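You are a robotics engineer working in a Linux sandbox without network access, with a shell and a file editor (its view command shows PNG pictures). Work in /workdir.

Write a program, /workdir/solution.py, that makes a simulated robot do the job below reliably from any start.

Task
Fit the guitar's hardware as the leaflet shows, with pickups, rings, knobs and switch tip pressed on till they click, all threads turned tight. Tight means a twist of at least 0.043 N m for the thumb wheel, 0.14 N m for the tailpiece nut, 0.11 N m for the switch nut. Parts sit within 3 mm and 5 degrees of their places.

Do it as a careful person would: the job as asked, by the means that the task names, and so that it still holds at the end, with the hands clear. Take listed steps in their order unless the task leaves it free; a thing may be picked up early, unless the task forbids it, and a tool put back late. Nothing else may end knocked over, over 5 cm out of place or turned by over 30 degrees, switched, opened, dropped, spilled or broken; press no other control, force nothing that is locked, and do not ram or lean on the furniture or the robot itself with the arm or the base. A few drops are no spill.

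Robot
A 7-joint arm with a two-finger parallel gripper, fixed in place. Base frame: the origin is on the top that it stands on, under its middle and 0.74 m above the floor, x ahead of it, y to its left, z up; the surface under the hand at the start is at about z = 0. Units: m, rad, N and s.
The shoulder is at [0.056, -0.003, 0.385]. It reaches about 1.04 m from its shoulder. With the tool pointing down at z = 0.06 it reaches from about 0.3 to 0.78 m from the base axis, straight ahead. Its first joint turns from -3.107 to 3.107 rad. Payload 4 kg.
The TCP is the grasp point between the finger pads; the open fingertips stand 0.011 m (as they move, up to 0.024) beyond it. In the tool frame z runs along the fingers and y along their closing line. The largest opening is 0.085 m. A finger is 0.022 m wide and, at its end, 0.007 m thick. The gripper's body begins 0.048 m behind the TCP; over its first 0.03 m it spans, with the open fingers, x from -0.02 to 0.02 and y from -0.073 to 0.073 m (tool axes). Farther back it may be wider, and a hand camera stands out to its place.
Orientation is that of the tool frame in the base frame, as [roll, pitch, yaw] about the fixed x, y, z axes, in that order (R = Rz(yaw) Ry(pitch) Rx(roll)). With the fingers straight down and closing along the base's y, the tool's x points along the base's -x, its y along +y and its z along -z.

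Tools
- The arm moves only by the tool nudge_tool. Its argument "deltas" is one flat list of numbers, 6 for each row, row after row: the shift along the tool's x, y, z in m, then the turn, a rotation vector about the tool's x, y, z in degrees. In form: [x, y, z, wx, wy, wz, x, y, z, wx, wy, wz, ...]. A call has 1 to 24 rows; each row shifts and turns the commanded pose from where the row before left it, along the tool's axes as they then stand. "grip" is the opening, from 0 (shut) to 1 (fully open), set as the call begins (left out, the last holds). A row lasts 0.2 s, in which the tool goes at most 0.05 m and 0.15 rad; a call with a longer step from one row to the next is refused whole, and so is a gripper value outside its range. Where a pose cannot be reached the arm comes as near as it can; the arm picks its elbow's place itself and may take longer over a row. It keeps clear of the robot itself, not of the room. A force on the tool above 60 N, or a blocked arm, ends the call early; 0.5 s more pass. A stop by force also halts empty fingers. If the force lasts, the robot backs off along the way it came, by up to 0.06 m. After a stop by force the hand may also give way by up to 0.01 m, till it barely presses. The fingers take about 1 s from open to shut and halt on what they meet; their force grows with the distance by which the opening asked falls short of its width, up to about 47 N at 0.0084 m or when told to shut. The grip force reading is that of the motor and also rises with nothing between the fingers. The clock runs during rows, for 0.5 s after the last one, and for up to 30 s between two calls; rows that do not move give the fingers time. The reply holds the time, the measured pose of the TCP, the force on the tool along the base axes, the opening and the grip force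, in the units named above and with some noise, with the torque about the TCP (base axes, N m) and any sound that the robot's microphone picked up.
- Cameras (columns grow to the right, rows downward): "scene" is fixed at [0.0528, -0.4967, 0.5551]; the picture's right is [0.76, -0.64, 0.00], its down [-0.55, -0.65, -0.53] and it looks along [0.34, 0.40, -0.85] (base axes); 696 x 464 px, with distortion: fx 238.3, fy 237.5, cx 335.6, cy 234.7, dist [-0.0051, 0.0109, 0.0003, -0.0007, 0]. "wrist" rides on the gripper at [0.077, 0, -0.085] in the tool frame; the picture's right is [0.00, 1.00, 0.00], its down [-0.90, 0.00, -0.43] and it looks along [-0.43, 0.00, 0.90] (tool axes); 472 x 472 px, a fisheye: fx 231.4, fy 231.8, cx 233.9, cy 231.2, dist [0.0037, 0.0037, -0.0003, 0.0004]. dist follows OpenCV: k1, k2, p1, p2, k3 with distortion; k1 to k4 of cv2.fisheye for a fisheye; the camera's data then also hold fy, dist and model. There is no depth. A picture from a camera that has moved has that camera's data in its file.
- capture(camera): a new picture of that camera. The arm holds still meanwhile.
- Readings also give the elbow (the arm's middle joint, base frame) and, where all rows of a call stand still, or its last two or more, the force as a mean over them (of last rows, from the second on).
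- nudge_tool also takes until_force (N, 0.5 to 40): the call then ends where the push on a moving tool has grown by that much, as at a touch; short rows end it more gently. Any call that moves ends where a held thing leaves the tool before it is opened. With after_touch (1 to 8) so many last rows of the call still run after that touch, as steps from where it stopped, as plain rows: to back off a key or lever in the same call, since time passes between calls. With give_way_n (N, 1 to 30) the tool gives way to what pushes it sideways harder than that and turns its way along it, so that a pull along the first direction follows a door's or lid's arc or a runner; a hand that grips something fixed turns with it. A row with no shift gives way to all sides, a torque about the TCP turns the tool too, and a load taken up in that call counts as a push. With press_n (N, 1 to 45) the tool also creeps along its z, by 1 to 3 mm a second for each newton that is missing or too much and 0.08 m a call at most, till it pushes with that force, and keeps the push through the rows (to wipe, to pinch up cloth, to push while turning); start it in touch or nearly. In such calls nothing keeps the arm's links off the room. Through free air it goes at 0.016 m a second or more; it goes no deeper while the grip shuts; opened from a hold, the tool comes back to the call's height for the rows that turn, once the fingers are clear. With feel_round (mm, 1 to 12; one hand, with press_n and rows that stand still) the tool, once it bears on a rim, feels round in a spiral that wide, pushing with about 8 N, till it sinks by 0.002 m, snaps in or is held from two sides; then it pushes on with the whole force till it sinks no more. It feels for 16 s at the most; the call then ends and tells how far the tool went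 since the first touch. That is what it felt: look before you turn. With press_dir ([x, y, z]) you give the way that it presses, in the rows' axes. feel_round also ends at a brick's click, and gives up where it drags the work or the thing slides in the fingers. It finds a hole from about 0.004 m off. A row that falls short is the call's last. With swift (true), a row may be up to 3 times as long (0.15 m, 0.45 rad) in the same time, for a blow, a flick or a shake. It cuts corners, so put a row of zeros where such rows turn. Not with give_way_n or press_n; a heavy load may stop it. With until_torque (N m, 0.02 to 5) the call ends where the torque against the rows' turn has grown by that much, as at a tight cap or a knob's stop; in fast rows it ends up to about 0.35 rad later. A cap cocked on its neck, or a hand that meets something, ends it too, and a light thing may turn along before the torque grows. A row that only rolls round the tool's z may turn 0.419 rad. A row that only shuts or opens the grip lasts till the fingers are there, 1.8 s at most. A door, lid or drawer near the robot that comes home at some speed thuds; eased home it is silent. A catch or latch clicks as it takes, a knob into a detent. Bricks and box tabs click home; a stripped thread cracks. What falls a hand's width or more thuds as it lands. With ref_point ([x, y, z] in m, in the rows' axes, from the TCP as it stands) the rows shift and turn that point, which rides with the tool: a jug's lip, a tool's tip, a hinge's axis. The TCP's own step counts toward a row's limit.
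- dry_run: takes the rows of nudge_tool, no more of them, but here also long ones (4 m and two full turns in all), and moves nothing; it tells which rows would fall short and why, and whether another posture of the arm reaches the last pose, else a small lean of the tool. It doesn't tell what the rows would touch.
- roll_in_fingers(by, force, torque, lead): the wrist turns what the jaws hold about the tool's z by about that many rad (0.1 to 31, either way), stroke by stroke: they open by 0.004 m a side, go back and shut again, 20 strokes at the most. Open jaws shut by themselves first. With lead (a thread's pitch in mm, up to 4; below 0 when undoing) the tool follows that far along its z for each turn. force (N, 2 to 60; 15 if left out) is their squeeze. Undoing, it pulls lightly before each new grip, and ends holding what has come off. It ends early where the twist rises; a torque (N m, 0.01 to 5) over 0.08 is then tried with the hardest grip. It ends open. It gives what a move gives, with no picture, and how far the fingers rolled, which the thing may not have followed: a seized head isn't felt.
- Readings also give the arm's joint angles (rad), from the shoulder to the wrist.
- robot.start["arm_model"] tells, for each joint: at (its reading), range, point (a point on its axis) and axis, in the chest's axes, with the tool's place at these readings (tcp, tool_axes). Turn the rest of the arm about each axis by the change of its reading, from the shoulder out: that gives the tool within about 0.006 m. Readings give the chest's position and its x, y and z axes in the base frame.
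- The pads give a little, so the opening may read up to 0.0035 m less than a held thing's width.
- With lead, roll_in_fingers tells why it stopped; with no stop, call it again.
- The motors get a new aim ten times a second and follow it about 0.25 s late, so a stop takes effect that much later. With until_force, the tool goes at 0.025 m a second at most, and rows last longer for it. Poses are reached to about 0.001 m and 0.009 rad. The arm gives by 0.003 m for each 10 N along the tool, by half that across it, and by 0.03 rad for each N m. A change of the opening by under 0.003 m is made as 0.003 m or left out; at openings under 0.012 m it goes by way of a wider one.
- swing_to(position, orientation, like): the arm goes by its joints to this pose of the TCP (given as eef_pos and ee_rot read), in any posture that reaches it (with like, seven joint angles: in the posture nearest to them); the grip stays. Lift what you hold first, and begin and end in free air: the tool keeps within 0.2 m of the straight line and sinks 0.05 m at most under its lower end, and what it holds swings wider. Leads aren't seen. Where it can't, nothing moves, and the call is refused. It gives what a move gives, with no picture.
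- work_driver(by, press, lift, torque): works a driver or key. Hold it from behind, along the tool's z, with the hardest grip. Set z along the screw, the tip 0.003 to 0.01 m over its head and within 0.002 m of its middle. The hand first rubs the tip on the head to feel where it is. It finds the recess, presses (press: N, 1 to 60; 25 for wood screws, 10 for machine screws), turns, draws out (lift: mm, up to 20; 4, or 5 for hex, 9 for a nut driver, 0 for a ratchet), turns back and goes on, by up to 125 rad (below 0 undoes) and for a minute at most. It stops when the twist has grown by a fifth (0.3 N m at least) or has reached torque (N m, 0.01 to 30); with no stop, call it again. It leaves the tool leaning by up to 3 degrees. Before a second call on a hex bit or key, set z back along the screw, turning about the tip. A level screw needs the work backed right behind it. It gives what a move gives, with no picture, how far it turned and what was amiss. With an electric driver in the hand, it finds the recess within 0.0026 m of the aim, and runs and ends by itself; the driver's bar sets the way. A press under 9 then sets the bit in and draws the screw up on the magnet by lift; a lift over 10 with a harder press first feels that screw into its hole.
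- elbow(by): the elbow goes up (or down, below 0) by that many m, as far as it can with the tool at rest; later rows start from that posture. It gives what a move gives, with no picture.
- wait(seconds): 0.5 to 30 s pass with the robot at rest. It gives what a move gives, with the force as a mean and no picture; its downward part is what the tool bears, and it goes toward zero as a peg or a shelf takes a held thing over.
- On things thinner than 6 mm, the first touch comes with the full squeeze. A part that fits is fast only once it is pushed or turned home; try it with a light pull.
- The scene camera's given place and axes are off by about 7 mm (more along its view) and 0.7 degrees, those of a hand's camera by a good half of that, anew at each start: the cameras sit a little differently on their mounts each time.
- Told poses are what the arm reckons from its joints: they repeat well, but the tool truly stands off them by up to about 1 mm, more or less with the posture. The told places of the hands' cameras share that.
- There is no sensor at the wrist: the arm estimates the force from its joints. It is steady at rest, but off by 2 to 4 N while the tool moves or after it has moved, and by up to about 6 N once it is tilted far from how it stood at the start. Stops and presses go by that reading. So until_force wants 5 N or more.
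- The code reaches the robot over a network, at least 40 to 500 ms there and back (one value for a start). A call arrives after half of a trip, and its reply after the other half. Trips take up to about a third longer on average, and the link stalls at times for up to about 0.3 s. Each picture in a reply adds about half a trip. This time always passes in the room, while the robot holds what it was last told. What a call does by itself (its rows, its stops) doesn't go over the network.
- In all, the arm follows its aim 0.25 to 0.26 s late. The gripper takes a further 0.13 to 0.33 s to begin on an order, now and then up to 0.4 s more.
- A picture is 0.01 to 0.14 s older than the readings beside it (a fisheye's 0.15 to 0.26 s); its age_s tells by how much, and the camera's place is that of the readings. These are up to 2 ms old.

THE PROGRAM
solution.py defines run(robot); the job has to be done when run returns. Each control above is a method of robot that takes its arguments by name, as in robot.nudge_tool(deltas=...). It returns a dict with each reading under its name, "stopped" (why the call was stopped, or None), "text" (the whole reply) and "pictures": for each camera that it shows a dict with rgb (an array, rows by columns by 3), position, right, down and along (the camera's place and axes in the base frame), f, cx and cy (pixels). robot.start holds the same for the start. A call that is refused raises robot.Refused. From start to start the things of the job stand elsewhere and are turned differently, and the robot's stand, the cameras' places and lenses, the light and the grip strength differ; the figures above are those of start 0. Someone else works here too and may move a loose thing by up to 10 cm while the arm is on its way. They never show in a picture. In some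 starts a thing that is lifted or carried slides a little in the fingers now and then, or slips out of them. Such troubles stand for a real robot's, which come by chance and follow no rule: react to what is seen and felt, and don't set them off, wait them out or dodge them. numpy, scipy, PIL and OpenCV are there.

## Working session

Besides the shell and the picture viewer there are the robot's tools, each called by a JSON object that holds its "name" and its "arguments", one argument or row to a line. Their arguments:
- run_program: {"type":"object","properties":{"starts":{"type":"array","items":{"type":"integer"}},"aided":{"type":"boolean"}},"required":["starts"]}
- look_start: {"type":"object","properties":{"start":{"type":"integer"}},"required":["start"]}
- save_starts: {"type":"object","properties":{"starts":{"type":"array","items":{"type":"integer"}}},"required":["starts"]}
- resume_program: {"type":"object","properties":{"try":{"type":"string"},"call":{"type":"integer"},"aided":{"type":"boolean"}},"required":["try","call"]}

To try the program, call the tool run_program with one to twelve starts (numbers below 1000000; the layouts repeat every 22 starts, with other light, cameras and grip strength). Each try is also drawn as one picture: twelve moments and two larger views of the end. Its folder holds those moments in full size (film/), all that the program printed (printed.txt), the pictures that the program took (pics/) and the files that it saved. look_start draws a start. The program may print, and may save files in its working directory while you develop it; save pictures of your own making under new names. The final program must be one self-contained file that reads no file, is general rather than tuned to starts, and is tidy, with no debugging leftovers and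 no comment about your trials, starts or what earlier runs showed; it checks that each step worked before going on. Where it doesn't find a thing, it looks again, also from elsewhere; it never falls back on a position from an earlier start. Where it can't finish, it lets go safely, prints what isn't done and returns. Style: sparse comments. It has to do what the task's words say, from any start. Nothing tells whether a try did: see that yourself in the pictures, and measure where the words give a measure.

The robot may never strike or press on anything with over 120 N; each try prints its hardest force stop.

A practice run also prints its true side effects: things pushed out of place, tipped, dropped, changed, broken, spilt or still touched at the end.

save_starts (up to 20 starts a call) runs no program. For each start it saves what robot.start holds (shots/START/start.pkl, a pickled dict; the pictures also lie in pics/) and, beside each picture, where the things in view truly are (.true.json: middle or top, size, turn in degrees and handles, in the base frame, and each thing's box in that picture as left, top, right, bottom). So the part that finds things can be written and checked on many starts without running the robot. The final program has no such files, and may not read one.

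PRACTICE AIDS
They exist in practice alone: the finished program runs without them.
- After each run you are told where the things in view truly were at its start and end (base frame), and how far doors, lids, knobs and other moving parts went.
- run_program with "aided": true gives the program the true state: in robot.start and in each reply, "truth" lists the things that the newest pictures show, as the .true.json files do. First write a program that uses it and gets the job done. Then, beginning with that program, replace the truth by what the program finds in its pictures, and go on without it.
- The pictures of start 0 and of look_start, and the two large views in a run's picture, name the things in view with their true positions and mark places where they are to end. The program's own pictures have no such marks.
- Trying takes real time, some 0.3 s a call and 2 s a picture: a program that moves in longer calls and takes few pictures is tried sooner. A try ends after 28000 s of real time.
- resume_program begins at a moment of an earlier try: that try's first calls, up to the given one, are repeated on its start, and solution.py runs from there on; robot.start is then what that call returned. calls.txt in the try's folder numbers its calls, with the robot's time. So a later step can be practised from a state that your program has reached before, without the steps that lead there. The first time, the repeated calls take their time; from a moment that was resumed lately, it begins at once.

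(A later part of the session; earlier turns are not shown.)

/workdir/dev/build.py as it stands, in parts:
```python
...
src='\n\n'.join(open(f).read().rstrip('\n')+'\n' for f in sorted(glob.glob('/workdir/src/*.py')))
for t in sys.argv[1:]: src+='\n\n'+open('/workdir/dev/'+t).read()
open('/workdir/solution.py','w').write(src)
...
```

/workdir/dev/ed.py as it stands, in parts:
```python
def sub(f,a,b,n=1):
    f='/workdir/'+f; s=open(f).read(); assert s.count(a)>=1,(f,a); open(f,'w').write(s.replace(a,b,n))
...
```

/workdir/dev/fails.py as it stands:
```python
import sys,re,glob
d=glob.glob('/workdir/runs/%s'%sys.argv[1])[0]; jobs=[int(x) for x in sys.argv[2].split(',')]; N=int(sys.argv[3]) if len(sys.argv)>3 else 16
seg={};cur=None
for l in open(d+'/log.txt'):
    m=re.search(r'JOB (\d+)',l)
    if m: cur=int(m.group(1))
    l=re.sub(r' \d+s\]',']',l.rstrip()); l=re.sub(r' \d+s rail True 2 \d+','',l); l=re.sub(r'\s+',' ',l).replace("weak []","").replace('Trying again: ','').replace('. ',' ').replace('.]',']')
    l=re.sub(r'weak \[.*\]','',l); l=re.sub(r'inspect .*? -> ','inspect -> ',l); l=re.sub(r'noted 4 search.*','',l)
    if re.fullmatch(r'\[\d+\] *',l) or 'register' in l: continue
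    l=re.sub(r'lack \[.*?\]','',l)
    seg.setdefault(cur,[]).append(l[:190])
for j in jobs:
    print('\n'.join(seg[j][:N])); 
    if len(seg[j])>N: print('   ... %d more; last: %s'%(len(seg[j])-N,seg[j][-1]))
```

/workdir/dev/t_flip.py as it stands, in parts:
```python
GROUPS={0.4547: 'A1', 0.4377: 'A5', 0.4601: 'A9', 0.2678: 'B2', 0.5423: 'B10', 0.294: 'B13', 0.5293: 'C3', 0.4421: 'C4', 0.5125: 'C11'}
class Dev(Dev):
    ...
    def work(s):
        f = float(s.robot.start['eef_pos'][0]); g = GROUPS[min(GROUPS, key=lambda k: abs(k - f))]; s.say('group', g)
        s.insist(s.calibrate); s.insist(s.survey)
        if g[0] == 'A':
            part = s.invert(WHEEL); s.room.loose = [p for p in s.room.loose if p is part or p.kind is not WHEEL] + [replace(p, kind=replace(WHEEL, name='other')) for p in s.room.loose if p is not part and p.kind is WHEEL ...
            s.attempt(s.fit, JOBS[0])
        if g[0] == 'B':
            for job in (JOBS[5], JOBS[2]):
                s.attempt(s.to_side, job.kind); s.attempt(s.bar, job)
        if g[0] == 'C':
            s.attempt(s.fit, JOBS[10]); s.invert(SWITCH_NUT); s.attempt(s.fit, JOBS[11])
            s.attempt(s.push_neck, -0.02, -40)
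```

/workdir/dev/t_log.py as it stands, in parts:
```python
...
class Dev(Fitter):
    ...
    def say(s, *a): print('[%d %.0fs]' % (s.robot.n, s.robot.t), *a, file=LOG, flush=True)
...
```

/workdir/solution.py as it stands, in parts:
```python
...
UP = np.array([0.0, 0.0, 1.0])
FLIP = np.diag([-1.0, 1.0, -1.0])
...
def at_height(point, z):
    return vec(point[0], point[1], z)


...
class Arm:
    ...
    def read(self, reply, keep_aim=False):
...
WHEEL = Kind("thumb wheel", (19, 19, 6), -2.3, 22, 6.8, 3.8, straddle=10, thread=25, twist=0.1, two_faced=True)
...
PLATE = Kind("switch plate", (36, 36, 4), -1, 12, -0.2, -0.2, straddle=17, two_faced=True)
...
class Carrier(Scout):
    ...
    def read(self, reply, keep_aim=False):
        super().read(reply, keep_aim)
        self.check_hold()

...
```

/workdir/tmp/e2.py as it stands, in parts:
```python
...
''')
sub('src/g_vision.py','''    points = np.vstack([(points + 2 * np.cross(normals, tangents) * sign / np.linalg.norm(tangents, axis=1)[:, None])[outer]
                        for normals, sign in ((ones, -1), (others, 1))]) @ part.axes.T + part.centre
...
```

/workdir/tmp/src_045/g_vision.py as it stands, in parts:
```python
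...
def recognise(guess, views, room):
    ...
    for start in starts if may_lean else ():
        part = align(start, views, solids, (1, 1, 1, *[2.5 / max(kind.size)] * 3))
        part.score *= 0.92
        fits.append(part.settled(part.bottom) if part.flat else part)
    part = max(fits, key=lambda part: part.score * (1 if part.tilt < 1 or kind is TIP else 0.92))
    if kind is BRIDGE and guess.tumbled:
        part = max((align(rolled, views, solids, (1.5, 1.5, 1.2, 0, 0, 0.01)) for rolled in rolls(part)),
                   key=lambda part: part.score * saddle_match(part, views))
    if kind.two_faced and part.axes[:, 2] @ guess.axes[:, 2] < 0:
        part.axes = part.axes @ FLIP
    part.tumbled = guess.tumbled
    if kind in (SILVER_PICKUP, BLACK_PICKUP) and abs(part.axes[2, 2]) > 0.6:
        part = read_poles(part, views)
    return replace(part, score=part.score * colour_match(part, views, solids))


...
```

```bash
cd /workdir && for n in 3 4 11; do echo "== $n"; tail -n +8 runs/045_start$n/log.txt | cut -c1-170 | sed 's/  */ /g; s/rail True 2//' ; done
```

```text
== 3
[177 386s] touch 0.0 home -0.2 [-194.8 2.3] 
[195 418s] inspect switch nut 0.57 [-135. -306. 20.] t0 -> switch nut 1.00 [-135. -306. 20.] t0 err [ 1.2 -0.2 0. ] dyaw 0 tilt 0
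[195 418s] JOB 11 switch nut
[223 474s] inspect switch nut 1.00 [-135. -306. 20.] t180* -> switch nut 1.00 [-135. -306. 20.] t180* err [ 0.9 -0.2 0. ] dyaw 0 tilt 0
[223 474s] pick [-255. 10.3] w 21 32 
[239 520s] put down switch nut 1.00 [-154. -470. 10.] t90* [-174.2 -60.2]
[261 565s] inspect switch nut 1.00 [-154. -470. 10.] t90* -> switch nut 1.00 [-154. -470. 10.] t90* err [ 0.7 0.2 -0.5] dyaw 0 tilt 90
[261 565s] pick [ 4.5 -37.2] w 21 32 
[282 619s] put on [-209.9 52.5]
[293 642s] touch 3.9 home 3.8 [-194.7 -0.1] 
[315 699s] touch 4.1 home 3.8 [-194.8 0.1] 
[323 717s] roll False
[332 737s] roll False
[341 756s] roll False
[351 780s] roll False
[360 798s] roll False
[369 818s] roll False
[370 819s] TAKE OFF
[370 819s] pick [-195. 10.3] w 21 32 
>>> Trying again: the switch nut is not tight
[389 871s] put down switch nut 1.00 [127. 433. 10.] t90* [-222.7 -60.1]
[415 928s] inspect switch nut 1.00 [127. 433. 10.] t90* -> switch nut 1.00 [135. 419. 4.] t0* err [-0.4 -0. 0. ] dyaw 0 tilt 180
[415 928s] pick [-135. -0.] w 21 32 
[433 967s] put on [-194.7 -0.1]
[444 988s] touch 4.2 home 3.8 [-194.6 0.2] 
[465 1044s] touch 4.2 home 3.8 [-194.8 -0. ] 
[473 1061s] roll False
[482 1081s] roll False
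[491 1101s] roll False
[501 1124s] roll False
[510 1143s] roll False
[519 1164s] roll False
[520 1165s] TAKE OFF
[520 1165s] pick [-195. 10.3] w 21 32 
>>> Trying again: the switch nut is not tight
[537 1214s] put down switch nut 1.00 [127. 433. 10.] t90* [-222.5 -60.2]
[563 1265s] inspect switch nut 1.00 [127. 433. 10.] t90* -> switch nut 1.00 [138. 423. 4.] t0* err [-0.7 -0. 0. ] dyaw 0 tilt 180
[563 1265s] pick [-135. -0.] w 21 32 
[582 1307s] put on [-194.7 -0.1]
[593 1329s] touch 3.9 home 3.8 [-194.7 0.1] 
[614 1384s] touch 3.9 home 3.8 [-194.8 -0. ] 
[622 1402s] roll False
[634 1427s] roll False
[643 1446s] roll False
[655 1473s] roll False
[664 1492s] roll False
[673 1511s] roll False
[674 1512s] TAKE OFF
[674 1512s] pick [-195. 10.3] w 21 32 
>>> Trying again: the switch nut is not tight
[694 1566s] put down switch nut 1.00 [127. 433. 10.] t90* [-222.7 -60. ]
[720 1619s] inspect switch nut 1.00 [127. 433. 10.] t90* -> switch nut 1.00 [130. 437. 10.] t90* err [-0.3 0.1 0.5] dyaw 0 tilt 90
[720 1619s] pick [-40.5 -37.2] w 21 32 
[744 1683s] put on [-209.4 52.5]
[755 1706s] touch 14.6 home 3.8 [-194.7 -0.1] 
[812 1923s] touch 3.8 home 3.8 [-194.8 0.1] 
[834 1980s] touch 4.0 home 3.8 [-194.9 -0. ] 
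[842 2004s] roll True
[844 2006s] turn by -1.1 pull -40
[865 2053s] register [-4.2 28.1 -1.2]
[867 2057s] turn by 1.2 pull 28
[888 2106s] register [-3. 15.8 0.3]
[888 2106s] turn by -1.7 pull 0
[909 2157s] register [-6.6 15.8 -1. ]
>>> Not done: ['thumb wheel', 'thumb wheel', 'tailpiece', 'tailpiece nut', 'tailpiece nut', 'bridge', 'silver pickup', 'black pickup', 'pickup ring', 'pickup ring', 'swit
== 4
[182 348s] touch -0.0 home -0.2 [-194.9 5.6] 
[200 378s] inspect switch nut 0.56 [-135. -306. 20.] t0 -> switch nut 1.00 [-135. -306. 20.] t0 err [0.7 0.2 0. ] dyaw 0 tilt 0
[200 378s] JOB 11 switch nut
[228 431s] inspect switch nut 1.00 [-135. -306. 20.] t180* -> switch nut 1.00 [-135. -306. 20.] t180* err [0.6 0.3 0. ] dyaw 0 tilt 0
[228 431s] pick [-255. 10.3] w 21 32 
[247 474s] put down switch nut 1.00 [-234. -490. 11.] t90* [-182.5 -60.3]
[272 515s] inspect switch nut 1.00 [-234. -490. 11.] t90* -> switch nut 1.00 [-234. -491. 11.] t90* err [ 0.3 0.3 -0.5] dyaw 0 tilt 90
[272 515s] pick [ -5.5 -37.2] w 21 32 
[294 561s] put on [-210.7 52.6]
[305 580s] touch 4.1 home 3.8 [-194.8 2.2] 
[330 632s] touch 4.1 home 3.8 [-194.8 2.2] 
[338 647s] roll False
[350 667s] roll False
[363 688s] roll False
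[372 707s] roll False
[384 725s] roll False
[393 742s] roll False
[394 742s] TAKE OFF
[394 742s] pick [-195. 10.3] w 21 32 
>>> Trying again: the switch nut is not tight
[410 778s] put down switch nut 1.00 [-154. -490. 11.] t90* [-173.8 -60.3]
[437 822s] inspect switch nut 1.00 [-154. -490. 11.] t90* -> switch nut 1.00 [-155. -486. 11.] t90* err [ 0.4 0.5 -0.5] dyaw 0 tilt 90
[437 822s] pick [ 3.6 -37.2] w 21 32 
[455 861s] put on [-210.5 52.7]
[466 880s] touch 14.5 home 3.8 [-194.7 2.4] 
[521 1080s] touch 4.1 home 3.8 [-195.1 2.3] 
[543 1129s] touch 3.9 home 3.8 [-194.9 2.1] 
[551 1149s] roll True
[553 1151s] turn by -1.1 pull -40
[574 1191s] register [-4.1 29.3 -1.1]
[576 1194s] turn by 1.1 pull 29
[595 1228s] register [-3.5 14.7 -0.1]
>>> Not done: ['thumb wheel', 'thumb wheel', 'tailpiece', 'tailpiece nut', 'tailpiece nut', 'bridge', 'silver pickup', 'black pickup', 'pickup ring', 'pickup ring', 'swit
== 11
[171 303s] touch -0.1 home -0.2 [-194.9 2.3] 
[189 329s] inspect switch nut 0.54 [-135. -306. 20.] t0 -> switch nut 1.00 [-135. -306. 20.] t0 err [ 0.9 -0.5 0. ] dyaw 0 tilt 0
[189 329s] JOB 11 switch nut
[218 381s] inspect switch nut 1.00 [-135. -306. 20.] t180* -> switch nut 1.00 [-135. -307. 20.] t180* err [ 0.8 -0.7 0. ] dyaw 0 tilt 0
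[218 381s] pick [-255. 10.3] w 21 32 
[235 426s] put down switch nut 1.00 [-254. -450. 11.] t90* [-184.8 -60. ]
[258 465s] inspect switch nut 1.00 [-254. -450. 11.] t90* -> switch nut 1.00 [-254. -445. 11.] t90* err [ 0.8 -0.1 -0.5] dyaw 0 tilt 90
[258 465s] pick [ -3.2 -37.2] w 21 32 
[276 505s] put on [-210.9 52.8]
[287 524s] touch 4.0 home 3.8 [-195.2 0. ] 
[309 573s] touch 4.0 home 3.8 [-195. -0.] 
[317 588s] roll False
[326 605s] roll False
[335 621s] roll False
[345 641s] roll False
[354 657s] roll False
[367 678s] roll False
[368 679s] TAKE OFF
[368 679s] pick [-195. 10.3] w 21 32 
>>> Trying again: the switch nut is not tight
[386 718s] put down switch nut 1.00 [-154. -450. 10.] t90* [-174. -60.3]
[412 762s] inspect switch nut 1.00 [-154. -450. 10.] t90* -> switch nut 1.00 [-153. -451. 11.] t90* err [ 0.5 0.1 -0.5] dyaw 0 tilt 90
[412 762s] pick [ 8. -37.2] w 21 32 
[430 802s] put on [-211.1 52.6]
[441 820s] touch 14.4 home 3.8 [-195. 0.1] 
[494 1008s] touch 3.8 home 3.8 [-195. -0.1] 
[515 1056s] touch 3.9 home 3.8 [-195.1 0.1] 
[524 1079s] roll True
[526 1081s] turn by -1.1 pull -40
[547 1120s] register [-4.9 28.4 -1.5]
[549 1123s] turn by 1.5 pull 28
[569 1162s] register [-3.7 14.9 -0. ]
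>>> Not done: ['thumb wheel', 'thumb wheel', 'tailpiece', 'tailpiece nut', 'tailpiece nut', 'bridge', 'silver pickup', 'black pickup', 'pickup ring', 'pickup ring', 'swit
```

```bash
cd /workdir && cat > tmp/e3.py <<'EOF'
import sys; sys.path.insert(0,'/workdir/dev')
from ed import *
sub('src/g_vision.py','''    if kind.two_faced and part.axes[:, 2] @ guess.axes[:, 2] < 0:
        part.axes = part.axes @ FLIP
''','''    # A part that toppled off its edge lies on the face toward which it fell.
    fall = at_height(part.centre - guess.centre, 0) @ guess.axes[:, 2] * (abs(guess.axes[2, 2]) < 0.3)
    if kind.two_faced and part.axes[:, 2] @ (guess.axes[:, 2] - fall / 10 * UP) < 0:
        part.axes = part.axes @ FLIP
''')
sub('dev/t_flip.py',"g = GROUPS[min(GROUPS, key=lambda k: abs(k - f))]; s.say('group', g)","g = GROUPS.get(f, 'N'); s.say('group', g)\n        if g == 'N': s.surveys = -99; return super().work()")
sub('dev/t_flip.py',"[replace(p, kind=replace(WHEEL, name='other')) for p","[replace(p, kind=PLATE) for p")
EOF
python tmp/e3.py && python dev/build.py t_log.py t_flip.py && python -c "import ast;ast.parse(open('solution.py').read())" && cp -r src tmp/src_046
```

```text
(no output)
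```

{"name": "run_program", "arguments": {
  "starts": [1,5,9,75,77,78,81,84,85,86],
  "aided": true
}}

```text
start 1: the program ran to its end; ended at 1333 s after 593 calls; force stops 0; side effects: none; picture: runs/046_start1/film.png
truly, at the start (base frame, m): guitar bridge middle [0.505, -0.174, 0.006], turned -14.0 degrees; guitar tailpiece middle [0.472, -0.357, 0.006], turned -1.0 degrees; switch plate middle [0.168, -0.235, 0.018], turned 90.0 degrees; guitar pickup middle [0.164, 0.43, 0.013], turned -82.0 degrees; pickup ring middle [0.403, -0.17, 0.004], turned -2.0 degrees; guitar pickup middle [0.4, 0.493, 0.013], turned 107.0 degrees; pickup ring middle [0.398, -0.342, 0.004], turned 6.0 degrees; thumb wheel middle [0.168, -0.135, 0.019], turned -90.0 degrees; tailpiece nut middle [0.106, -0.218, 0.007], turned -175.0 degrees; thumb wheel middle [0.168, -0.186, 0.019], turned -87.0 degrees; tailpiece nut middle [0.03, -0.324, 0.007], turned -10.0 degrees; volume knob middle [0.233, -0.135, 0.008], turned -90.0 degrees; volume knob middle [0.103, -0.448, 0.008], turned -146.0 degrees; tone knob middle [0.327, -0.202, 0.008], turned -92.0 degrees; tone knob middle [0.231, -0.212, 0.008], turned -82.0 degrees; switch nut middle [0.168, -0.284, 0.02], turned -102.0 degrees
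truly, at the end (base frame, m): guitar bridge middle [0.505, -0.174, 0.006], turned -14.0 degrees; guitar tailpiece middle [0.472, -0.357, 0.006], turned -1.0 degrees; switch plate middle [0.168, -0.235, 0.018], turned 90.0 degrees; guitar pickup middle [0.164, 0.43, 0.013], turned -82.0 degrees; pickup ring middle [0.403, -0.17, 0.004], turned -2.0 degrees; guitar pickup middle [0.4, 0.493, 0.013], turned 107.0 degrees; pickup ring middle [0.398, -0.342, 0.004], turned 6.0 degrees; thumb wheel middle [0.168, -0.135, 0.019], turned -90.0 degrees; tailpiece nut middle [0.106, -0.218, 0.007], turned -175.0 degrees; thumb wheel middle [0.34, 0.171, 0.05], turned 161.0 degrees; tailpiece nut middle [0.03, -0.324, 0.007], turned -10.0 degrees; volume knob middle [0.233, -0.135, 0.008], turned -90.0 degrees; volume knob middle [0.103, -0.448, 0.008], turned -146.0 degrees; tone knob middle [0.327, -0.202, 0.008], turned -92.0 degrees; tone knob middle [0.231, -0.212, 0.008], turned -82.0 degrees; switch nut middle [0.168, -0.284, 0.02], turned -102.0 degrees
Not done: ['thumb wheel', 'tailpiece', 'tailpiece nut', 'tailpiece nut', 'bridge', 'silver pickup', 'black pickup', 'pickup ring', 'pickup ring', 'switch plate', 'switch nut', 'switch tip', 'gold knob', 'gold knob', 'black knob', 'black knob'] cpu 57 MB 329

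start 5: the program ran to its end; ended at 1181 s after 546 calls; force stops 0; side effects: none; picture: runs/046_start5/film.png
truly, at the start (base frame, m): guitar bridge middle [0.502, -0.355, 0.006], turned 21.0 degrees; guitar tailpiece middle [0.49, -0.675, 0.006], turned 14.0 degrees; switch plate middle [0.168, -0.535, 0.018], turned 90.0 degrees; guitar pickup middle [0.356, 0.129, 0.013], turned 98.0 degrees; pickup ring middle [0.403, -0.47, 0.004], turned -2.0 degrees; guitar pickup middle [0.154, 0.129, 0.013], turned 47.0 degrees; pickup ring middle [0.499, -0.484, 0.004], turned -3.0 degrees; thumb wheel middle [0.168, -0.435, 0.019], turned -90.0 degrees; tailpiece nut middle [0.048, -0.652, 0.007], turned -83.0 degrees; thumb wheel middle [0.168, -0.485, 0.019], turned -90.0 degrees; tailpiece nut middle [0.008, -0.602, 0.007], turned -156.0 degrees; volume knob middle [0.233, -0.435, 0.008], turned -90.0 degrees; volume knob middle [0.089, -0.732, 0.008], turned -64.0 degrees; tone knob middle [0.247, -0.505, 0.008], turned -52.0 degrees; tone knob middle [0.003, -0.514, 0.008], turned -178.0 degrees; switch nut middle [0.168, -0.585, 0.02], turned -90.0 degrees
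truly, at the end (base frame, m): guitar bridge middle [0.502, -0.355, 0.006], turned 21.0 degrees; guitar tailpiece middle [0.49, -0.675, 0.006], turned 14.0 degrees; switch plate middle [0.168, -0.535, 0.018], turned 90.0 degrees; guitar pickup middle [0.356, 0.129, 0.013], turned 98.0 degrees; pickup ring middle [0.403, -0.47, 0.004], turned -2.0 degrees; guitar pickup middle [0.154, 0.129, 0.013], turned 47.0 degrees; pickup ring middle [0.499, -0.484, 0.004], turned -3.0 degrees; thumb wheel middle [0.168, -0.435, 0.019], turned -90.0 degrees; tailpiece nut middle [0.048, -0.652, 0.007], turned -83.0 degrees; thumb wheel middle [0.34, -0.129, 0.05], turned 168.0 degrees; tailpiece nut middle [0.008, -0.602, 0.007], turned -156.0 degrees; volume knob middle [0.233, -0.435, 0.008], turned -90.0 degrees; volume knob middle [0.089, -0.732, 0.008], turned -64.0 degrees; tone knob middle [0.247, -0.505, 0.008], turned -52.0 degrees; tone knob middle [0.003, -0.514, 0.008], turned -178.0 degrees; switch nut middle [0.168, -0.585, 0.02], turned -90.0 degrees
Not done: ['thumb wheel', 'tailpiece', 'tailpiece nut', 'tailpiece nut', 'bridge', 'silver pickup', 'black pickup', 'pickup ring', 'pickup ring', 'switch plate', 'switch nut', 'switch tip', 'gold knob', 'gold knob', 'black knob', 'black knob'] cpu 67 MB 330

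start 9: the program ran to its end; ended at 1224 s after 586 calls; force stops 0; side effects: none; picture: runs/046_start9/film.png
truly, at the start (base frame, m): guitar bridge middle [0.513, -0.086, 0.006], turned -1.0 degrees; guitar tailpiece middle [0.49, -0.424, 0.006], turned -18.0 degrees; switch plate middle [0.168, -0.335, 0.018], turned 90.0 degrees; guitar pickup middle [0.163, 0.302, 0.013], turned -59.0 degrees; pickup ring middle [0.403, -0.27, 0.004], turned -2.0 degrees; guitar pickup middle [0.267, 0.341, 0.013], turned 45.0 degrees; pickup ring middle [0.326, -0.436, 0.004], turned -29.0 degrees; thumb wheel middle [0.168, -0.235, 0.019], turned -90.0 degrees; tailpiece nut middle [0.101, -0.532, 0.007], turned -11.0 degrees; thumb wheel middle [0.168, -0.285, 0.019], turned -90.0 degrees; tailpiece nut middle [0.044, -0.473, 0.007], turned 91.0 degrees; volume knob middle [0.233, -0.235, 0.008], turned -90.0 degrees; volume knob middle [0.24, -0.33, 0.008], turned -54.0 degrees; tone knob middle [0.101, -0.307, 0.008], turned 66.0 degrees; switch nut middle [0.168, -0.385, 0.02], turned -90.0 degrees; switch tip middle [0.506, -0.203, 0.006], turned -62.0 degrees
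truly, at the end (base frame, m): guitar bridge middle [0.513, -0.086, 0.006], turned -1.0 degrees; guitar tailpiece middle [0.49, -0.424, 0.006], turned -18.0 degrees; switch plate middle [0.168, -0.335, 0.018], turned 90.0 degrees; guitar pickup middle [0.163, 0.302, 0.013], turned -59.0 degrees; pickup ring middle [0.403, -0.27, 0.004], turned -2.0 degrees; guitar pickup middle [0.267, 0.341, 0.013], turned 45.0 degrees; pickup ring middle [0.326, -0.436, 0.004], turned -29.0 degrees; thumb wheel middle [0.168, -0.235, 0.019], turned -90.0 degrees; tailpiece nut middle [0.101, -0.532, 0.007], turned -11.0 degrees; thumb wheel middle [0.34, 0.071, 0.05], turned -166.0 degrees; tailpiece nut middle [0.044, -0.473, 0.007], turned 91.0 degrees; volume knob middle [0.233, -0.235, 0.008], turned -90.0 degrees; volume knob middle [0.24, -0.33, 0.008], turned -54.0 degrees; tone knob middle [0.101, -0.307, 0.008], turned 66.0 degrees; switch nut middle [0.168, -0.385, 0.02], turned -90.0 degrees; switch tip middle [0.506, -0.203, 0.006], turned -62.0 degrees
Not done: ['thumb wheel', 'tailpiece', 'tailpiece nut', 'tailpiece nut', 'bridge', 'silver pickup', 'black pickup', 'pickup ring', 'pickup ring', 'switch plate', 'switch nut', 'switch tip', 'gold knob', 'gold knob', 'black knob', 'black knob'] cpu 59 MB 327

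start 75: the program ran to its end; ended at 3692 s after 1792 calls; force stops 0; side effects: none; picture: runs/046_start75/film.png
truly, at the start (base frame, m): guitar bridge middle [0.513, -0.087, 0.006], turned -1.0 degrees; guitar tailpiece middle [0.49, -0.424, 0.006], turned -18.0 degrees; switch plate middle [0.168, -0.335, 0.018], turned 90.0 degrees; guitar pickup middle [0.163, 0.302, 0.013], turned -59.0 degrees; pickup ring middle [0.403, -0.27, 0.004], turned -2.0 degrees; guitar pickup middle [0.267, 0.341, 0.013], turned 45.0 degrees; pickup ring middle [0.325, -0.436, 0.004], turned -29.0 degrees; thumb wheel middle [0.168, -0.235, 0.019], turned -90.0 degrees; tailpiece nut middle [0.101, -0.532, 0.007], turned -11.0 degrees; thumb wheel middle [0.168, -0.285, 0.019], turned -90.0 degrees; tailpiece nut middle [0.043, -0.473, 0.007], turned 91.0 degrees; volume knob middle [0.233, -0.235, 0.008], turned -90.0 degrees; volume knob middle [0.24, -0.33, 0.008], turned -54.0 degrees; tone knob middle [0.101, -0.307, 0.008], turned 66.0 degrees; switch nut middle [0.168, -0.385, 0.02], turned -90.0 degrees; switch tip middle [0.506, -0.203, 0.006], turned -62.0 degrees
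truly, at the end (base frame, m): guitar bridge middle [0.301, 0.074, 0.067], turned 89.0 degrees; guitar tailpiece middle [0.303, 0.122, 0.049], turned 89.0 degrees; switch plate middle [0.378, -0.129, 0.045], turned 149.0 degrees; guitar pickup middle [0.3, 0.016, 0.042], turned -91.0 degrees; pickup ring middle [0.299, -0.08, 0.047], turned 89.0 degrees; guitar pickup middle [0.299, -0.08, 0.042], turned -90.0 degrees; pickup ring middle [0.3, 0.016, 0.047], turned 90.0 degrees; thumb wheel middle [0.338, 0.07, 0.05], turned 1.0 degrees; tailpiece nut middle [0.261, 0.123, 0.061], turned 86.0 degrees; thumb wheel middle [0.264, 0.071, 0.05], turned -1.0 degrees; tailpiece nut middle [0.343, 0.122, 0.061], turned -168.0 degrees; volume knob middle [0.212, 0.004, 0.053], turned 59.0 degrees; volume knob middle [0.193, 0.06, 0.053], turned 138.0 degrees; tone knob middle [0.188, 0.118, 0.053], turned -176.0 degrees; tone knob middle [0.211, 0.174, 0.053], turned 2.0 degrees; switch nut middle [0.378, -0.129, 0.051], turned -42.0 degrees
Not done: [] cpu 133 MB 328

start 77: the program ran to its end; ended at 4412 s after 1746 calls; force stops 0; side effects: none; picture: runs/046_start77/film.png
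truly, at the start (base frame, m): guitar bridge middle [0.486, -0.222, 0.006], turned -19.0 degrees; guitar tailpiece middle [0.479, -0.423, 0.006], turned 2.0 degrees; switch plate middle [0.168, -0.335, 0.018], turned 90.0 degrees; guitar pickup middle [0.386, 0.34, 0.013], turned -176.0 degrees; pickup ring middle [0.403, -0.27, 0.004], turned -2.0 degrees; guitar pickup middle [0.295, 0.394, 0.013], turned 120.0 degrees; pickup ring middle [0.321, -0.422, 0.004], turned -24.0 degrees; thumb wheel middle [0.166, -0.251, 0.011], turned -93.0 degrees; tailpiece nut middle [0.057, -0.255, 0.007], turned -160.0 degrees; thumb wheel middle [0.168, -0.285, 0.019], turned -90.0 degrees; volume knob middle [0.233, -0.235, 0.008], turned -90.0 degrees; volume knob middle [-0.01, -0.478, 0.008], turned 137.0 degrees; tone knob middle [0.082, -0.372, 0.008], turned -142.0 degrees; tone knob middle [0.005, -0.398, 0.008], turned 15.0 degrees; switch nut middle [0.167, -0.384, 0.02], turned -88.0 degrees; switch tip middle [0.493, -0.313, 0.006], turned 178.0 degrees
truly, at the end (base frame, m): guitar bridge middle [0.3, 0.07, 0.059], turned 89.0 degrees; guitar tailpiece middle [0.302, 0.123, 0.049], turned 89.0 degrees; switch plate middle [0.379, -0.128, 0.045], turned 148.0 degrees; guitar pickup middle [0.3, 0.017, 0.042], turned 89.0 degrees; pickup ring middle [0.299, -0.079, 0.047], turned 89.0 degrees; guitar pickup middle [0.299, -0.079, 0.042], turned 89.0 degrees; pickup ring middle [0.3, 0.017, 0.047], turned 90.0 degrees; tailpiece nut middle [0.343, 0.123, 0.061], turned -54.0 degrees; tailpiece nut middle [0.261, 0.124, 0.061], turned -62.0 degrees; volume knob middle [0.212, 0.004, 0.053], turned 60.0 degrees; volume knob middle [0.193, 0.06, 0.053], turned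 -88.0 degrees; tone knob middle [0.187, 0.119, 0.053], turned -7.0 degrees; tone knob middle [0.21, 0.174, 0.053], turned 165.0 degrees; switch nut middle [0.378, -0.128, 0.051], turned -38.0 degrees; switch tip middle [0.378, -0.128, 0.071], turned -113.0 degrees; electric guitar middle [0.295, -0.228, 0.037], turned -91.0 degrees
Not done: [] cpu 99 MB 325

start 78: the program ran to its end; ended at 5422 s after 2155 calls; force stops 0; side effects: none; picture: runs/046_start78/film.png
truly, at the start (base frame, m): guitar bridge middle [0.486, -0.218, 0.006], turned 3.0 degrees; guitar tailpiece middle [0.48, -0.359, 0.006], turned 1.0 degrees; switch plate middle [0.168, -0.285, 0.018], turned 90.0 degrees; guitar pickup middle [0.187, 0.359, 0.013], turned 55.0 degrees; pickup ring middle [0.403, -0.22, 0.004], turned -2.0 degrees; guitar pickup middle [0.094, 0.31, 0.013], turned -87.0 degrees; pickup ring middle [0.289, -0.33, 0.004], turned -16.0 degrees; thumb wheel middle [0.168, -0.185, 0.019], turned -90.0 degrees; tailpiece nut middle [-0.003, -0.304, 0.007], turned 45.0 degrees; thumb wheel middle [0.168, -0.235, 0.019], turned -90.0 degrees; tailpiece nut middle [0.047, -0.385, 0.007], turned -153.0 degrees; volume knob middle [0.233, -0.185, 0.008], turned -90.0 degrees; volume knob middle [0.001, -0.405, 0.008], turned -49.0 degrees; tone knob middle [0.318, -0.234, 0.008], turned -103.0 degrees; tone knob middle [-0.008, -0.22, 0.008], turned -158.0 degrees; switch nut middle [0.168, -0.335, 0.02], turned -90.0 degrees
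truly, at the end (base frame, m): guitar bridge middle [0.301, 0.121, 0.059], turned 90.0 degrees; guitar tailpiece middle [0.302, 0.173, 0.049], turned 90.0 degrees; switch plate middle [0.381, -0.077, 0.045], turned 149.0 degrees; guitar pickup middle [0.302, 0.067, 0.042], turned -90.0 degrees; pickup ring middle [0.302, -0.029, 0.047], turned 90.0 degrees; guitar pickup middle [0.301, -0.029, 0.042], turned -90.0 degrees; pickup ring middle [0.302, 0.067, 0.047], turned 90.0 degrees; tailpiece nut middle [0.343, 0.173, 0.062], turned 161.0 degrees; volume knob middle [0.214, 0.054, 0.053], turned -76.0 degrees; volume knob middle [0.194, 0.11, 0.053], turned 80.0 degrees; tone knob middle [0.21, 0.224, 0.053], turned -29.0 degrees; tone knob middle [0.188, 0.168, 0.053], turned 8.0 degrees; switch nut middle [0.382, -0.077, 0.051], turned -40.0 degrees; switch tip middle [0.382, -0.077, 0.071], turned -90.0 degrees; electric guitar middle [0.299, -0.178, 0.037], turned -90.0 degrees
Not done: [] cpu 293 MB 337

start 81: the program ran to its end; ended at 3800 s after 1751 calls; force stops 0; side effects: none; picture: runs/046_start81/film.png
truly, at the start (base frame, m): guitar bridge middle [0.481, -0.233, 0.006], turned 1.0 degrees; guitar tailpiece middle [0.493, -0.41, 0.006], turned 15.0 degrees; switch plate middle [0.168, -0.285, 0.018], turned 90.0 degrees; guitar pickup middle [0.207, 0.368, 0.013], turned -88.0 degrees; pickup ring middle [0.403, -0.22, 0.004], turned -2.0 degrees; guitar pickup middle [0.082, 0.456, 0.013], turned -44.0 degrees; pickup ring middle [0.319, -0.36, 0.004], turned 0.0 degrees; thumb wheel middle [0.168, -0.185, 0.019], turned -90.0 degrees; tailpiece nut middle [0.066, -0.353, 0.007], turned 35.0 degrees; thumb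 wheel middle [0.168, -0.235, 0.019], turned -90.0 degrees; tailpiece nut middle [0.105, -0.466, 0.007], turned -92.0 degrees; volume knob middle [0.49, -0.14, 0.008], turned -154.0 degrees; tone knob middle [0.24, -0.224, 0.008], turned -77.0 degrees; tone knob middle [0.007, -0.207, 0.008], turned -176.0 degrees; switch nut middle [0.168, -0.335, 0.02], turned -90.0 degrees; switch tip middle [0.233, -0.397, 0.01], turned -97.0 degrees
truly, at the end (base frame, m): guitar bridge middle [0.306, 0.119, 0.059], turned 88.0 degrees; guitar tailpiece middle [0.309, 0.171, 0.049], turned 88.0 degrees; switch plate middle [0.381, -0.081, 0.045], turned 147.0 degrees; guitar pickup middle [0.305, 0.066, 0.042], turned -91.0 degrees; pickup ring middle [0.303, -0.03, 0.047], turned 88.0 degrees; guitar pickup middle [0.302, -0.03, 0.042], turned -92.0 degrees; pickup ring middle [0.305, 0.066, 0.047], turned 88.0 degrees; tailpiece nut middle [0.349, 0.171, 0.061], turned 142.0 degrees; tailpiece nut middle [0.267, 0.173, 0.061], turned 27.0 degrees; volume knob middle [0.199, 0.111, 0.053], turned -36.0 degrees; volume knob middle [0.217, 0.054, 0.053], turned -47.0 degrees; tone knob middle [0.194, 0.169, 0.053], turned 100.0 degrees; tone knob middle [0.218, 0.224, 0.053], turned -11.0 degrees; switch nut middle [0.381, -0.08, 0.051], turned -42.0 degrees; switch tip middle [0.381, -0.08, 0.071], turned -98.0 degrees; electric guitar middle [0.297, -0.179, 0.037], turned -92.0 degrees
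Not done: [] cpu 97 MB 335

start 84: the program ran to its end; ended at 6768 s after 3076 calls; force stops 0; side effects: none; picture: runs/046_start84/film.png
truly, at the start (base frame, m): guitar bridge middle [0.493, -0.182, 0.006], turned -144.0 degrees; guitar tailpiece middle [0.489, -0.324, 0.006], turned 171.0 degrees; switch plate middle [0.168, -0.235, 0.018], turned 90.0 degrees; guitar pickup middle [0.248, 0.45, 0.013], turned 29.0 degrees; pickup ring middle [0.403, -0.17, 0.004], turned -2.0 degrees; guitar pickup middle [0.373, 0.427, 0.013], turned -147.0 degrees; pickup ring middle [0.299, -0.355, 0.004], turned -4.0 degrees; thumb wheel middle [0.18, -0.137, 0.016], turned -95.0 degrees; tailpiece nut middle [0.043, -0.267, 0.007], turned -109.0 degrees; thumb wheel middle [0.154, -0.192, 0.011], turned -90.0 degrees; tailpiece nut middle [0.014, -0.444, 0.007], turned 15.0 degrees; volume knob middle [0.233, -0.135, 0.008], turned -90.0 degrees; volume knob middle [0.04, -0.4, 0.008], turned -145.0 degrees; tone knob middle [0.09, -0.208, 0.008], turned -65.0 degrees; switch nut middle [0.168, -0.285, 0.02], turned -90.0 degrees; switch tip middle [0.123, -0.284, 0.006], turned 23.0 degrees
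truly, at the end (base frame, m): guitar bridge middle [0.301, 0.185, 0.059], turned 88.0 degrees; guitar tailpiece middle [0.309, 0.205, 0.049], turned 89.0 degrees; switch plate middle [0.376, -0.014, 0.045], turned 149.0 degrees; guitar pickup middle [0.3, 0.132, 0.042], turned -92.0 degrees; pickup ring middle [0.298, 0.036, 0.047], turned 89.0 degrees; guitar pickup middle [0.298, 0.036, 0.042], turned -91.0 degrees; pickup ring middle [0.3, 0.132, 0.047], turned 88.0 degrees; tailpiece nut middle [0.344, 0.237, 0.061], turned 27.0 degrees; tailpiece nut middle [0.262, 0.239, 0.061], turned 149.0 degrees; volume knob middle [0.212, 0.12, 0.053], turned -47.0 degrees; volume knob middle [0.193, 0.177, 0.053], turned 2.0 degrees; tone knob middle [0.212, 0.29, 0.053], turned -52.0 degrees; tone knob middle [0.189, 0.235, 0.053], turned 70.0 degrees; switch nut middle [0.377, -0.014, 0.051], turned -21.0 degrees; switch tip middle [0.377, -0.014, 0.071], turned 73.0 degrees; electric guitar middle [0.292, -0.113, 0.037], turned -91.0 degrees
Not done: [] cpu 1040 MB 336

start 85: the program ran to its end; ended at 3915 s after 1727 calls; force stops 0; side effects: none; picture: runs/046_start85/film.png
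truly, at the start (base frame, m): guitar bridge middle [0.496, -0.371, 0.006], turned 12.0 degrees; guitar tailpiece middle [0.483, -0.505, 0.006], turned -4.0 degrees; switch plate middle [0.168, -0.435, 0.018], turned 90.0 degrees; guitar pickup middle [0.078, 0.267, 0.013], turned 92.0 degrees; pickup ring middle [0.403, -0.37, 0.004], turned -2.0 degrees; guitar pickup middle [0.307, 0.265, 0.013], turned -98.0 degrees; pickup ring middle [0.308, -0.489, 0.004], turned -7.0 degrees; thumb wheel middle [0.168, -0.335, 0.019], turned -90.0 degrees; tailpiece nut middle [0.03, -0.455, 0.007], turned 81.0 degrees; thumb wheel middle [0.171, -0.371, 0.015], turned -79.0 degrees; tailpiece nut middle [0.013, -0.629, 0.007], turned 64.0 degrees; volume knob middle [0.05, -0.583, 0.008], turned 50.0 degrees; volume knob middle [0.302, -0.363, 0.008], turned -106.0 degrees; tone knob middle [0.492, -0.207, 0.008], turned 35.0 degrees; tone knob middle [0.217, -0.538, 0.008], turned -74.0 degrees; switch nut middle [0.167, -0.485, 0.02], turned -95.0 degrees
truly, at the end (base frame, m): guitar bridge middle [0.305, -0.029, 0.059], turned 89.0 degrees; guitar tailpiece middle [0.307, 0.023, 0.049], turned 88.0 degrees; switch plate middle [0.38, -0.229, 0.045], turned 133.0 degrees; guitar pickup middle [0.304, -0.083, 0.042], turned -91.0 degrees; pickup ring middle [0.301, -0.179, 0.047], turned 89.0 degrees; guitar pickup middle [0.301, -0.179, 0.042], turned -91.0 degrees; pickup ring middle [0.304, -0.083, 0.047], turned 89.0 degrees; thumb wheel middle [0.342, -0.03, 0.05], turned -16.0 degrees; tailpiece nut middle [0.347, 0.022, 0.061], turned 149.0 degrees; tailpiece nut middle [0.265, 0.024, 0.061], turned 133.0 degrees; volume knob middle [0.197, -0.038, 0.053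], turned 154.0 degrees; volume knob middle [0.215, -0.095, 0.053], turned 12.0 degrees; tone knob middle [0.192, 0.02, 0.053], turned 123.0 degrees; tone knob middle [0.215, 0.075, 0.053], turned 89.0 degrees; switch nut middle [0.38, -0.229, 0.051], turned -61.0 degrees; switch tip middle [0.38, -0.229, 0.071], turned -136.0 degrees
Not done: [] cpu 77 MB 341

start 86: the program ran to its end; ended at 4374 s after 2095 calls; force stops 1, the hardest at 87 N; side effects: none; picture: runs/046_start86/film.png
truly, at the start (base frame, m): guitar bridge middle [0.63, 0.061, 0.006], turned 61.0 degrees; guitar tailpiece middle [0.715, -0.021, 0.006], turned 49.0 degrees; switch plate middle [0.497, -0.26, 0.018], turned 135.0 degrees; guitar pickup middle [0.05, 0.258, 0.013], turned 86.0 degrees; pickup ring middle [0.617, -0.047, 0.004], turned 43.0 degrees; guitar pickup middle [0.185, 0.334, 0.013], turned 49.0 degrees; pickup ring middle [0.741, -0.159, 0.004], turned 51.0 degrees; thumb wheel middle [0.439, -0.196, 0.015], turned -42.0 degrees; tailpiece nut middle [0.523, -0.474, 0.007], turned 163.0 degrees; thumb wheel middle [0.462, -0.224, 0.019], turned -45.0 degrees; tailpiece nut middle [0.42, -0.318, 0.007], turned -102.0 degrees; volume knob middle [0.472, -0.143, 0.008], turned -45.0 degrees; volume knob middle [0.328, -0.355, 0.008], turned 15.0 degrees; tone knob middle [0.608, -0.155, 0.008], turned -50.0 degrees; tone knob middle [0.858, -0.146, 0.008], turned 48.0 degrees; switch nut middle [0.532, -0.294, 0.02], turned -48.0 degrees
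truly, at the end (base frame, m): guitar bridge middle [0.287, 0.13, 0.059], turned 134.0 degrees; guitar tailpiece middle [0.251, 0.168, 0.049], turned 134.0 degrees; switch plate middle [0.484, 0.045, 0.045], turned 164.0 degrees; guitar pickup middle [0.325, 0.092, 0.042], turned 134.0 degrees; pickup ring middle [0.392, 0.023, 0.047], turned 135.0 degrees; guitar pickup middle [0.392, 0.023, 0.042], turned -45.0 degrees; pickup ring middle [0.325, 0.092, 0.047], turned -45.0 degrees; tailpiece nut middle [0.222, 0.14, 0.061], turned -39.0 degrees; tailpiece nut middle [0.281, 0.197, 0.062], turned -8.0 degrees; volume knob middle [0.272, 0.021, 0.053], turned 74.0 degrees; volume knob middle [0.219, 0.047, 0.053], turned 89.0 degrees; tone knob middle [0.608, -0.155, 0.008], turned -50.0 degrees; tone knob middle [0.174, 0.084, 0.053], turned -73.0 degrees; switch nut middle [0.483, 0.045, 0.051], turned -27.0 degrees; switch tip middle [0.483, 0.045, 0.071], turned -20.0 degrees; electric guitar middle [0.495, -0.085, 0.037], turned -46.0 degrees
Stopped: no black knob could be taken
Not done: ['black knob'] cpu 364 MB 331
```

```bash
cd /workdir
python dev/fails.py 046_start75 5,6,7,8,9 30; echo; python dev/fails.py 046_start84 2,3,4,5 40; grep -c "Trying" runs/046_start*/log.txt
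```

```text
[722] JOB 5 bridge
[742] inspect -> bridge 1.00 [210 -8 6] t0 err [-0.1 0.7 0 ] dyaw 0 tilt 0
[742] pick [89.3 10.3] w 14 25
[760] put on [-180.1 10.4]
[772] touch 9.2 home 9.8 [-180.1 10.2]
[773] JOB 6 silver pickup
[794] inspect -> silver pickup 1.00 [-36 420 13] t0 err [-0.3 -0.2 0 ] dyaw 0 tilt 0
[794] pick [-44.5 10.3] w 38 49
[818] put on [-179.9 10.1]
[829] touch -13.1 home -13.8 [-180 10.1]
[839] touch -14.3 home -13.8 [-180 10.1] clicked
[840] JOB 7 black pickup
[860] inspect -> black pickup 1.00 [-140 381 13] t0 err [-0.7 -0.3 0 ] dyaw 0 tilt 0
[860] pick [-149 10.3] w 38 49
[877] put on [-179.7 10 ]
[888] touch -12.8 home -13.8 [-180 10.5]
[899] touch -14.2 home -13.8 [-179.9 10.2] clicked
[900] JOB 8 pickup ring
[920] inspect -> pickup ring 1.00 [ 100 -191 4] t0 err [-0.3 0.3 0 ] dyaw -0 tilt 0
[920] pick [88 10.3] w 47 58
[942] put on [-180 10.3]
[953] touch 1.0 home -0.2 [-269.8 15.4]
[964] touch 0.2 home -0.2 [-270 15.3] clicked
[965] JOB 9 pickup ring
[970] turn by -9.3 pull 0
[1007] inspect -> pickup ring 1.00 [ 22 -357 4] t0 err [0.1 0.1 0 ] dyaw 0 tilt 0
[1007] pick [61.2 15.5] w 47 58
[1025] put on [-189 15.4]
[1030] turn by 9.0 pull 0
[1057] touch 1.0 home -0.2 [-90.8 20.4]
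[1068] touch 0.8 home -0.2 [-90.8 20.6] clicked

[499] JOB 2 tailpiece
[519] inspect -> tailpiece 1.00 [ 187 -344 6] t0 err [-0.4 0.3 0 ] dyaw -1 tilt 0
[519] pick [80.4 2.3] w 18 29
>>> the tailpiece left the fingers
[550] found ['tailpiece 0.39 [ 5 173 49] t0*'] truth [([6, 174, 49], 180)]
[556] touch -2.1 home -0.2 [-90.2 5.8]
>>> the tailpiece is not home
[576] found ['tailpiece 0.40 [110 190 7] t0*'] truth []
[582] touch -2.2 home -0.2 [-90.4 5.5]
>>> the tailpiece is not home
[602] found [] truth [([6, 174, 49], 180)]
[608] touch -2.2 home -0.2 [-90.2 5.7]
>>> the tailpiece is not home
[628] found ['tailpiece 0.41 [108 213 14] t11*'] truth [([8, 173, 49], 180)]
[634] touch -2.3 home -0.2 [-90.2 5.6]
>>> the tailpiece is not home
[654] found [] truth []
[660] touch -2.0 home -0.2 [-90.2 5.6]
[661] JOB 3 tailpiece nut
[686] inspect -> tailpiece nut 1.00 [-259 -289 6] t0
[686] pick [90 15.5] w 20 31
[706] put on [-134.8 15.6]
[717] touch 17.5 home 12.3 [-135.4 0.2]
[770] touch 11.6 home 12.3 [-135.3 0.2]
[791] touch 11.6 home 12.3 [-135.2 0.1]
[802] roll True
[804] JOB 4 tailpiece nut
[825] inspect -> tailpiece nut 1.00 [-286 -466 6] t0 err [ 0.9 -0.1 -0.5] dyaw 0 tilt 0
[825] pick [90 5.7] w 20 31
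[853] put on [-134.6 5.7]
[863] touch 17.5 home 12.3 [-135.3 5.7]
[917] touch 11.9 home 12.3 [-135.1 5.9]
[940] touch 11.6 home 12.3 [-135.2 5.8]
[948] roll True
[950] JOB 5 bridge
[970] inspect -> bridge 1.00 [ 191 -202 6] t0 err [-0.1 0.5 0 ] dyaw -1 tilt 0
[970] pick [-234.7 5.7] w 14 25
>>> the bridge left the fingers
[1006] found ['bridge 0.62 [ 199 -157 8] t90*'] truth [([200, -158, 7], 90)]
[1026] inspect -> bridge 1.00 [ 200 -158 8] t90* err [-0.2 0.3 0.8] dyaw 90 tilt 90
[1026] pick [-244.4 20.6] w 12 23
[1041] put down bridge 1.00 [ 171 -383 44] t90* [ 80.6 -60.1]
[1055] inspect -> None None
[1068] found ['bridge 0.63 [ 163 -435 8] t90*'] truth [([164, -436, 7], 90)]
[1088] inspect -> bridge 1.00 [ 164 -434 9] t90* err [0.3 1.5 1.9] dyaw -82 tilt 90
[1088] pick [79.6 20.6] w 12 23
[1110] put down bridge 1.00 [ 151 -444 44] t90* [ 75 -60.1]
[1124] inspect -> None None
[1137] found ['bridge 0.64 [ 138 -494 8] t90*'] truth [([138, -494, 7], 90)]
[1157] inspect -> bridge 1.00 [ 138 -493 8] t90* err [0.6 1.1 1.4] dyaw -1 tilt 90
[1157] pick [-105.7 31.5] w 12 23
[1175] put down bridge 1.00 [-211 -530 44] t90* [-180.6 -57.3]
[1192] inspect -> bridge 1.00 [-208 -529 45] t90* err [0.8 1 0.9] dyaw -1 tilt 90
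[1192] pick [89.4 -5.7] w 14 25
[1215] put down bridge 1.00 [-262 -549 6] t0* [-185 -60.3]
[1239] inspect -> bridge 1.00 [-252 -549 7] t0* err [0.2 0.8 0.7] dyaw 0 tilt 0
[1239] pick [-184.8 -5.7] w 14 25
[1262] put on [ 1.2 -6 ]
[1274] touch 9.8 home 9.8 [-90.3 5.7]
runs/046_start1/log.txt:1
runs/046_start5/log.txt:2
runs/046_start75/log.txt:0
runs/046_start77/log.txt:1
runs/046_start78/log.txt:2
runs/046_start81/log.txt:0
runs/046_start84/log.txt:13
runs/046_start85/log.txt:1
runs/046_start86/log.txt:1
runs/046_start9/log.txt:1
```

```bash
cd /workdir && python dev/fails.py 046_start86 15,16 40; grep -n "Trying" runs/046_start86/log.txt | cut -c1-200; sed -n 1,3p runs/046_start86/log.txt | cut -c1-300
```

```text
[1523] JOB 15 black knob
[1543] inspect -> black knob 1.00 [ 198 -431 8] t0 err [-0.4 0.5 0 ] dyaw 0 tilt 0
[1543] pick [-30 25.8] w 25 36
[1568] put on [-150.4 26.1]
[1579] touch 2.9 home 1.8 [-150.5 25.5]
[1589] touch 1.7 home 1.8 [-150.4 25.5] clicked
[1590] JOB 16 black knob
[1610] inspect -> None None
[1624] found ['black knob 0.30 [ -28 -423 8] t0'] truth [([-95, 102, 53], 0), ([-114, 158, 53], 0), ([16, -260, 8], 0), ([-119, 216, 53], 0)]
[1639] inspect -> None None
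[1653] found ['black knob 0.26 [ -26 -335 8] t0'] truth [([-95, 102, 53], 0), ([-114, 158, 53], 0), ([-119, 216, 53], 0)]
[1668] inspect -> None None
[1682] found ['black knob 0.61 [ 16 -260 8] t0'] truth [([-95, 102, 53], 0), ([-114, 158, 53], 0), ([16, -260, 8], 0), ([-119, 216, 53], 0)]
[1697] inspect -> black knob 1.00 [ 16 -260 8] t0 err [0.3 0.2 0 ] dyaw 0 tilt 0
[1697] drag black knob 1.00 [ 16 -260 8] t0 False black knob 1.00 [ 16 -260 8] t0 [-164.2 -0.1]
[1775] noted 20 survey  
[1796] inspect -> black knob 1.00 [ 16 -260 8] t0* err [ 0.3 -0 0 ] dyaw 0 tilt 0
[1796] drag black knob 1.00 [ 16 -260 8] t0* False black knob 1.00 [ 16 -260 8] t0* [-167.3 0.1]
[1870] noted 21 survey  
[1891] inspect -> black knob 1.00 [ 16 -260 8] t0* err [0.2 0.2 0 ] dyaw 0 tilt 0
[1891] drag black knob 1.00 [ 16 -260 8] t0* False black knob 1.00 [ 16 -260 8] t0* [-195.7 0.1]
[1969] noted 20 survey  
[1990] inspect -> black knob 1.00 [ 16 -261 8] t0* err [ 0.5 -0.2 0 ] dyaw 0 tilt 0
[1990] drag black knob 1.00 [ 16 -261 8] t0* False black knob 1.00 [ 16 -261 8] t0* [-167 -0.1]
[2069] noted 21 survey  
[2090] inspect -> black knob 1.00 [ 16 -260 8] t0* err [0.5 0.3 0 ] dyaw 0 tilt 0
[2090] drag black knob 1.00 [ 16 -260 8] t0* False black knob 1.00 [ 16 -260 8] t0* [-195.8 -0 ]
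>>> Stopped: no black knob could be taken
>>> Not done: ['black knob'] cpu 364 MB 331
26:>>> Trying again: the tailpiece left the fingers
[0 0s] group N
[42 65s] guitar [411.8  16.7  45.3] mount [-3.4 -1.2 -0.   8.1 -4.7  5.6] gains [ 8.5  9.2 10. ]
[116 180s] noted 21 survey 31s rail True 2 17 lack [] weak ['black knob 0.30 [ -44. -505.    8.] t0']
```

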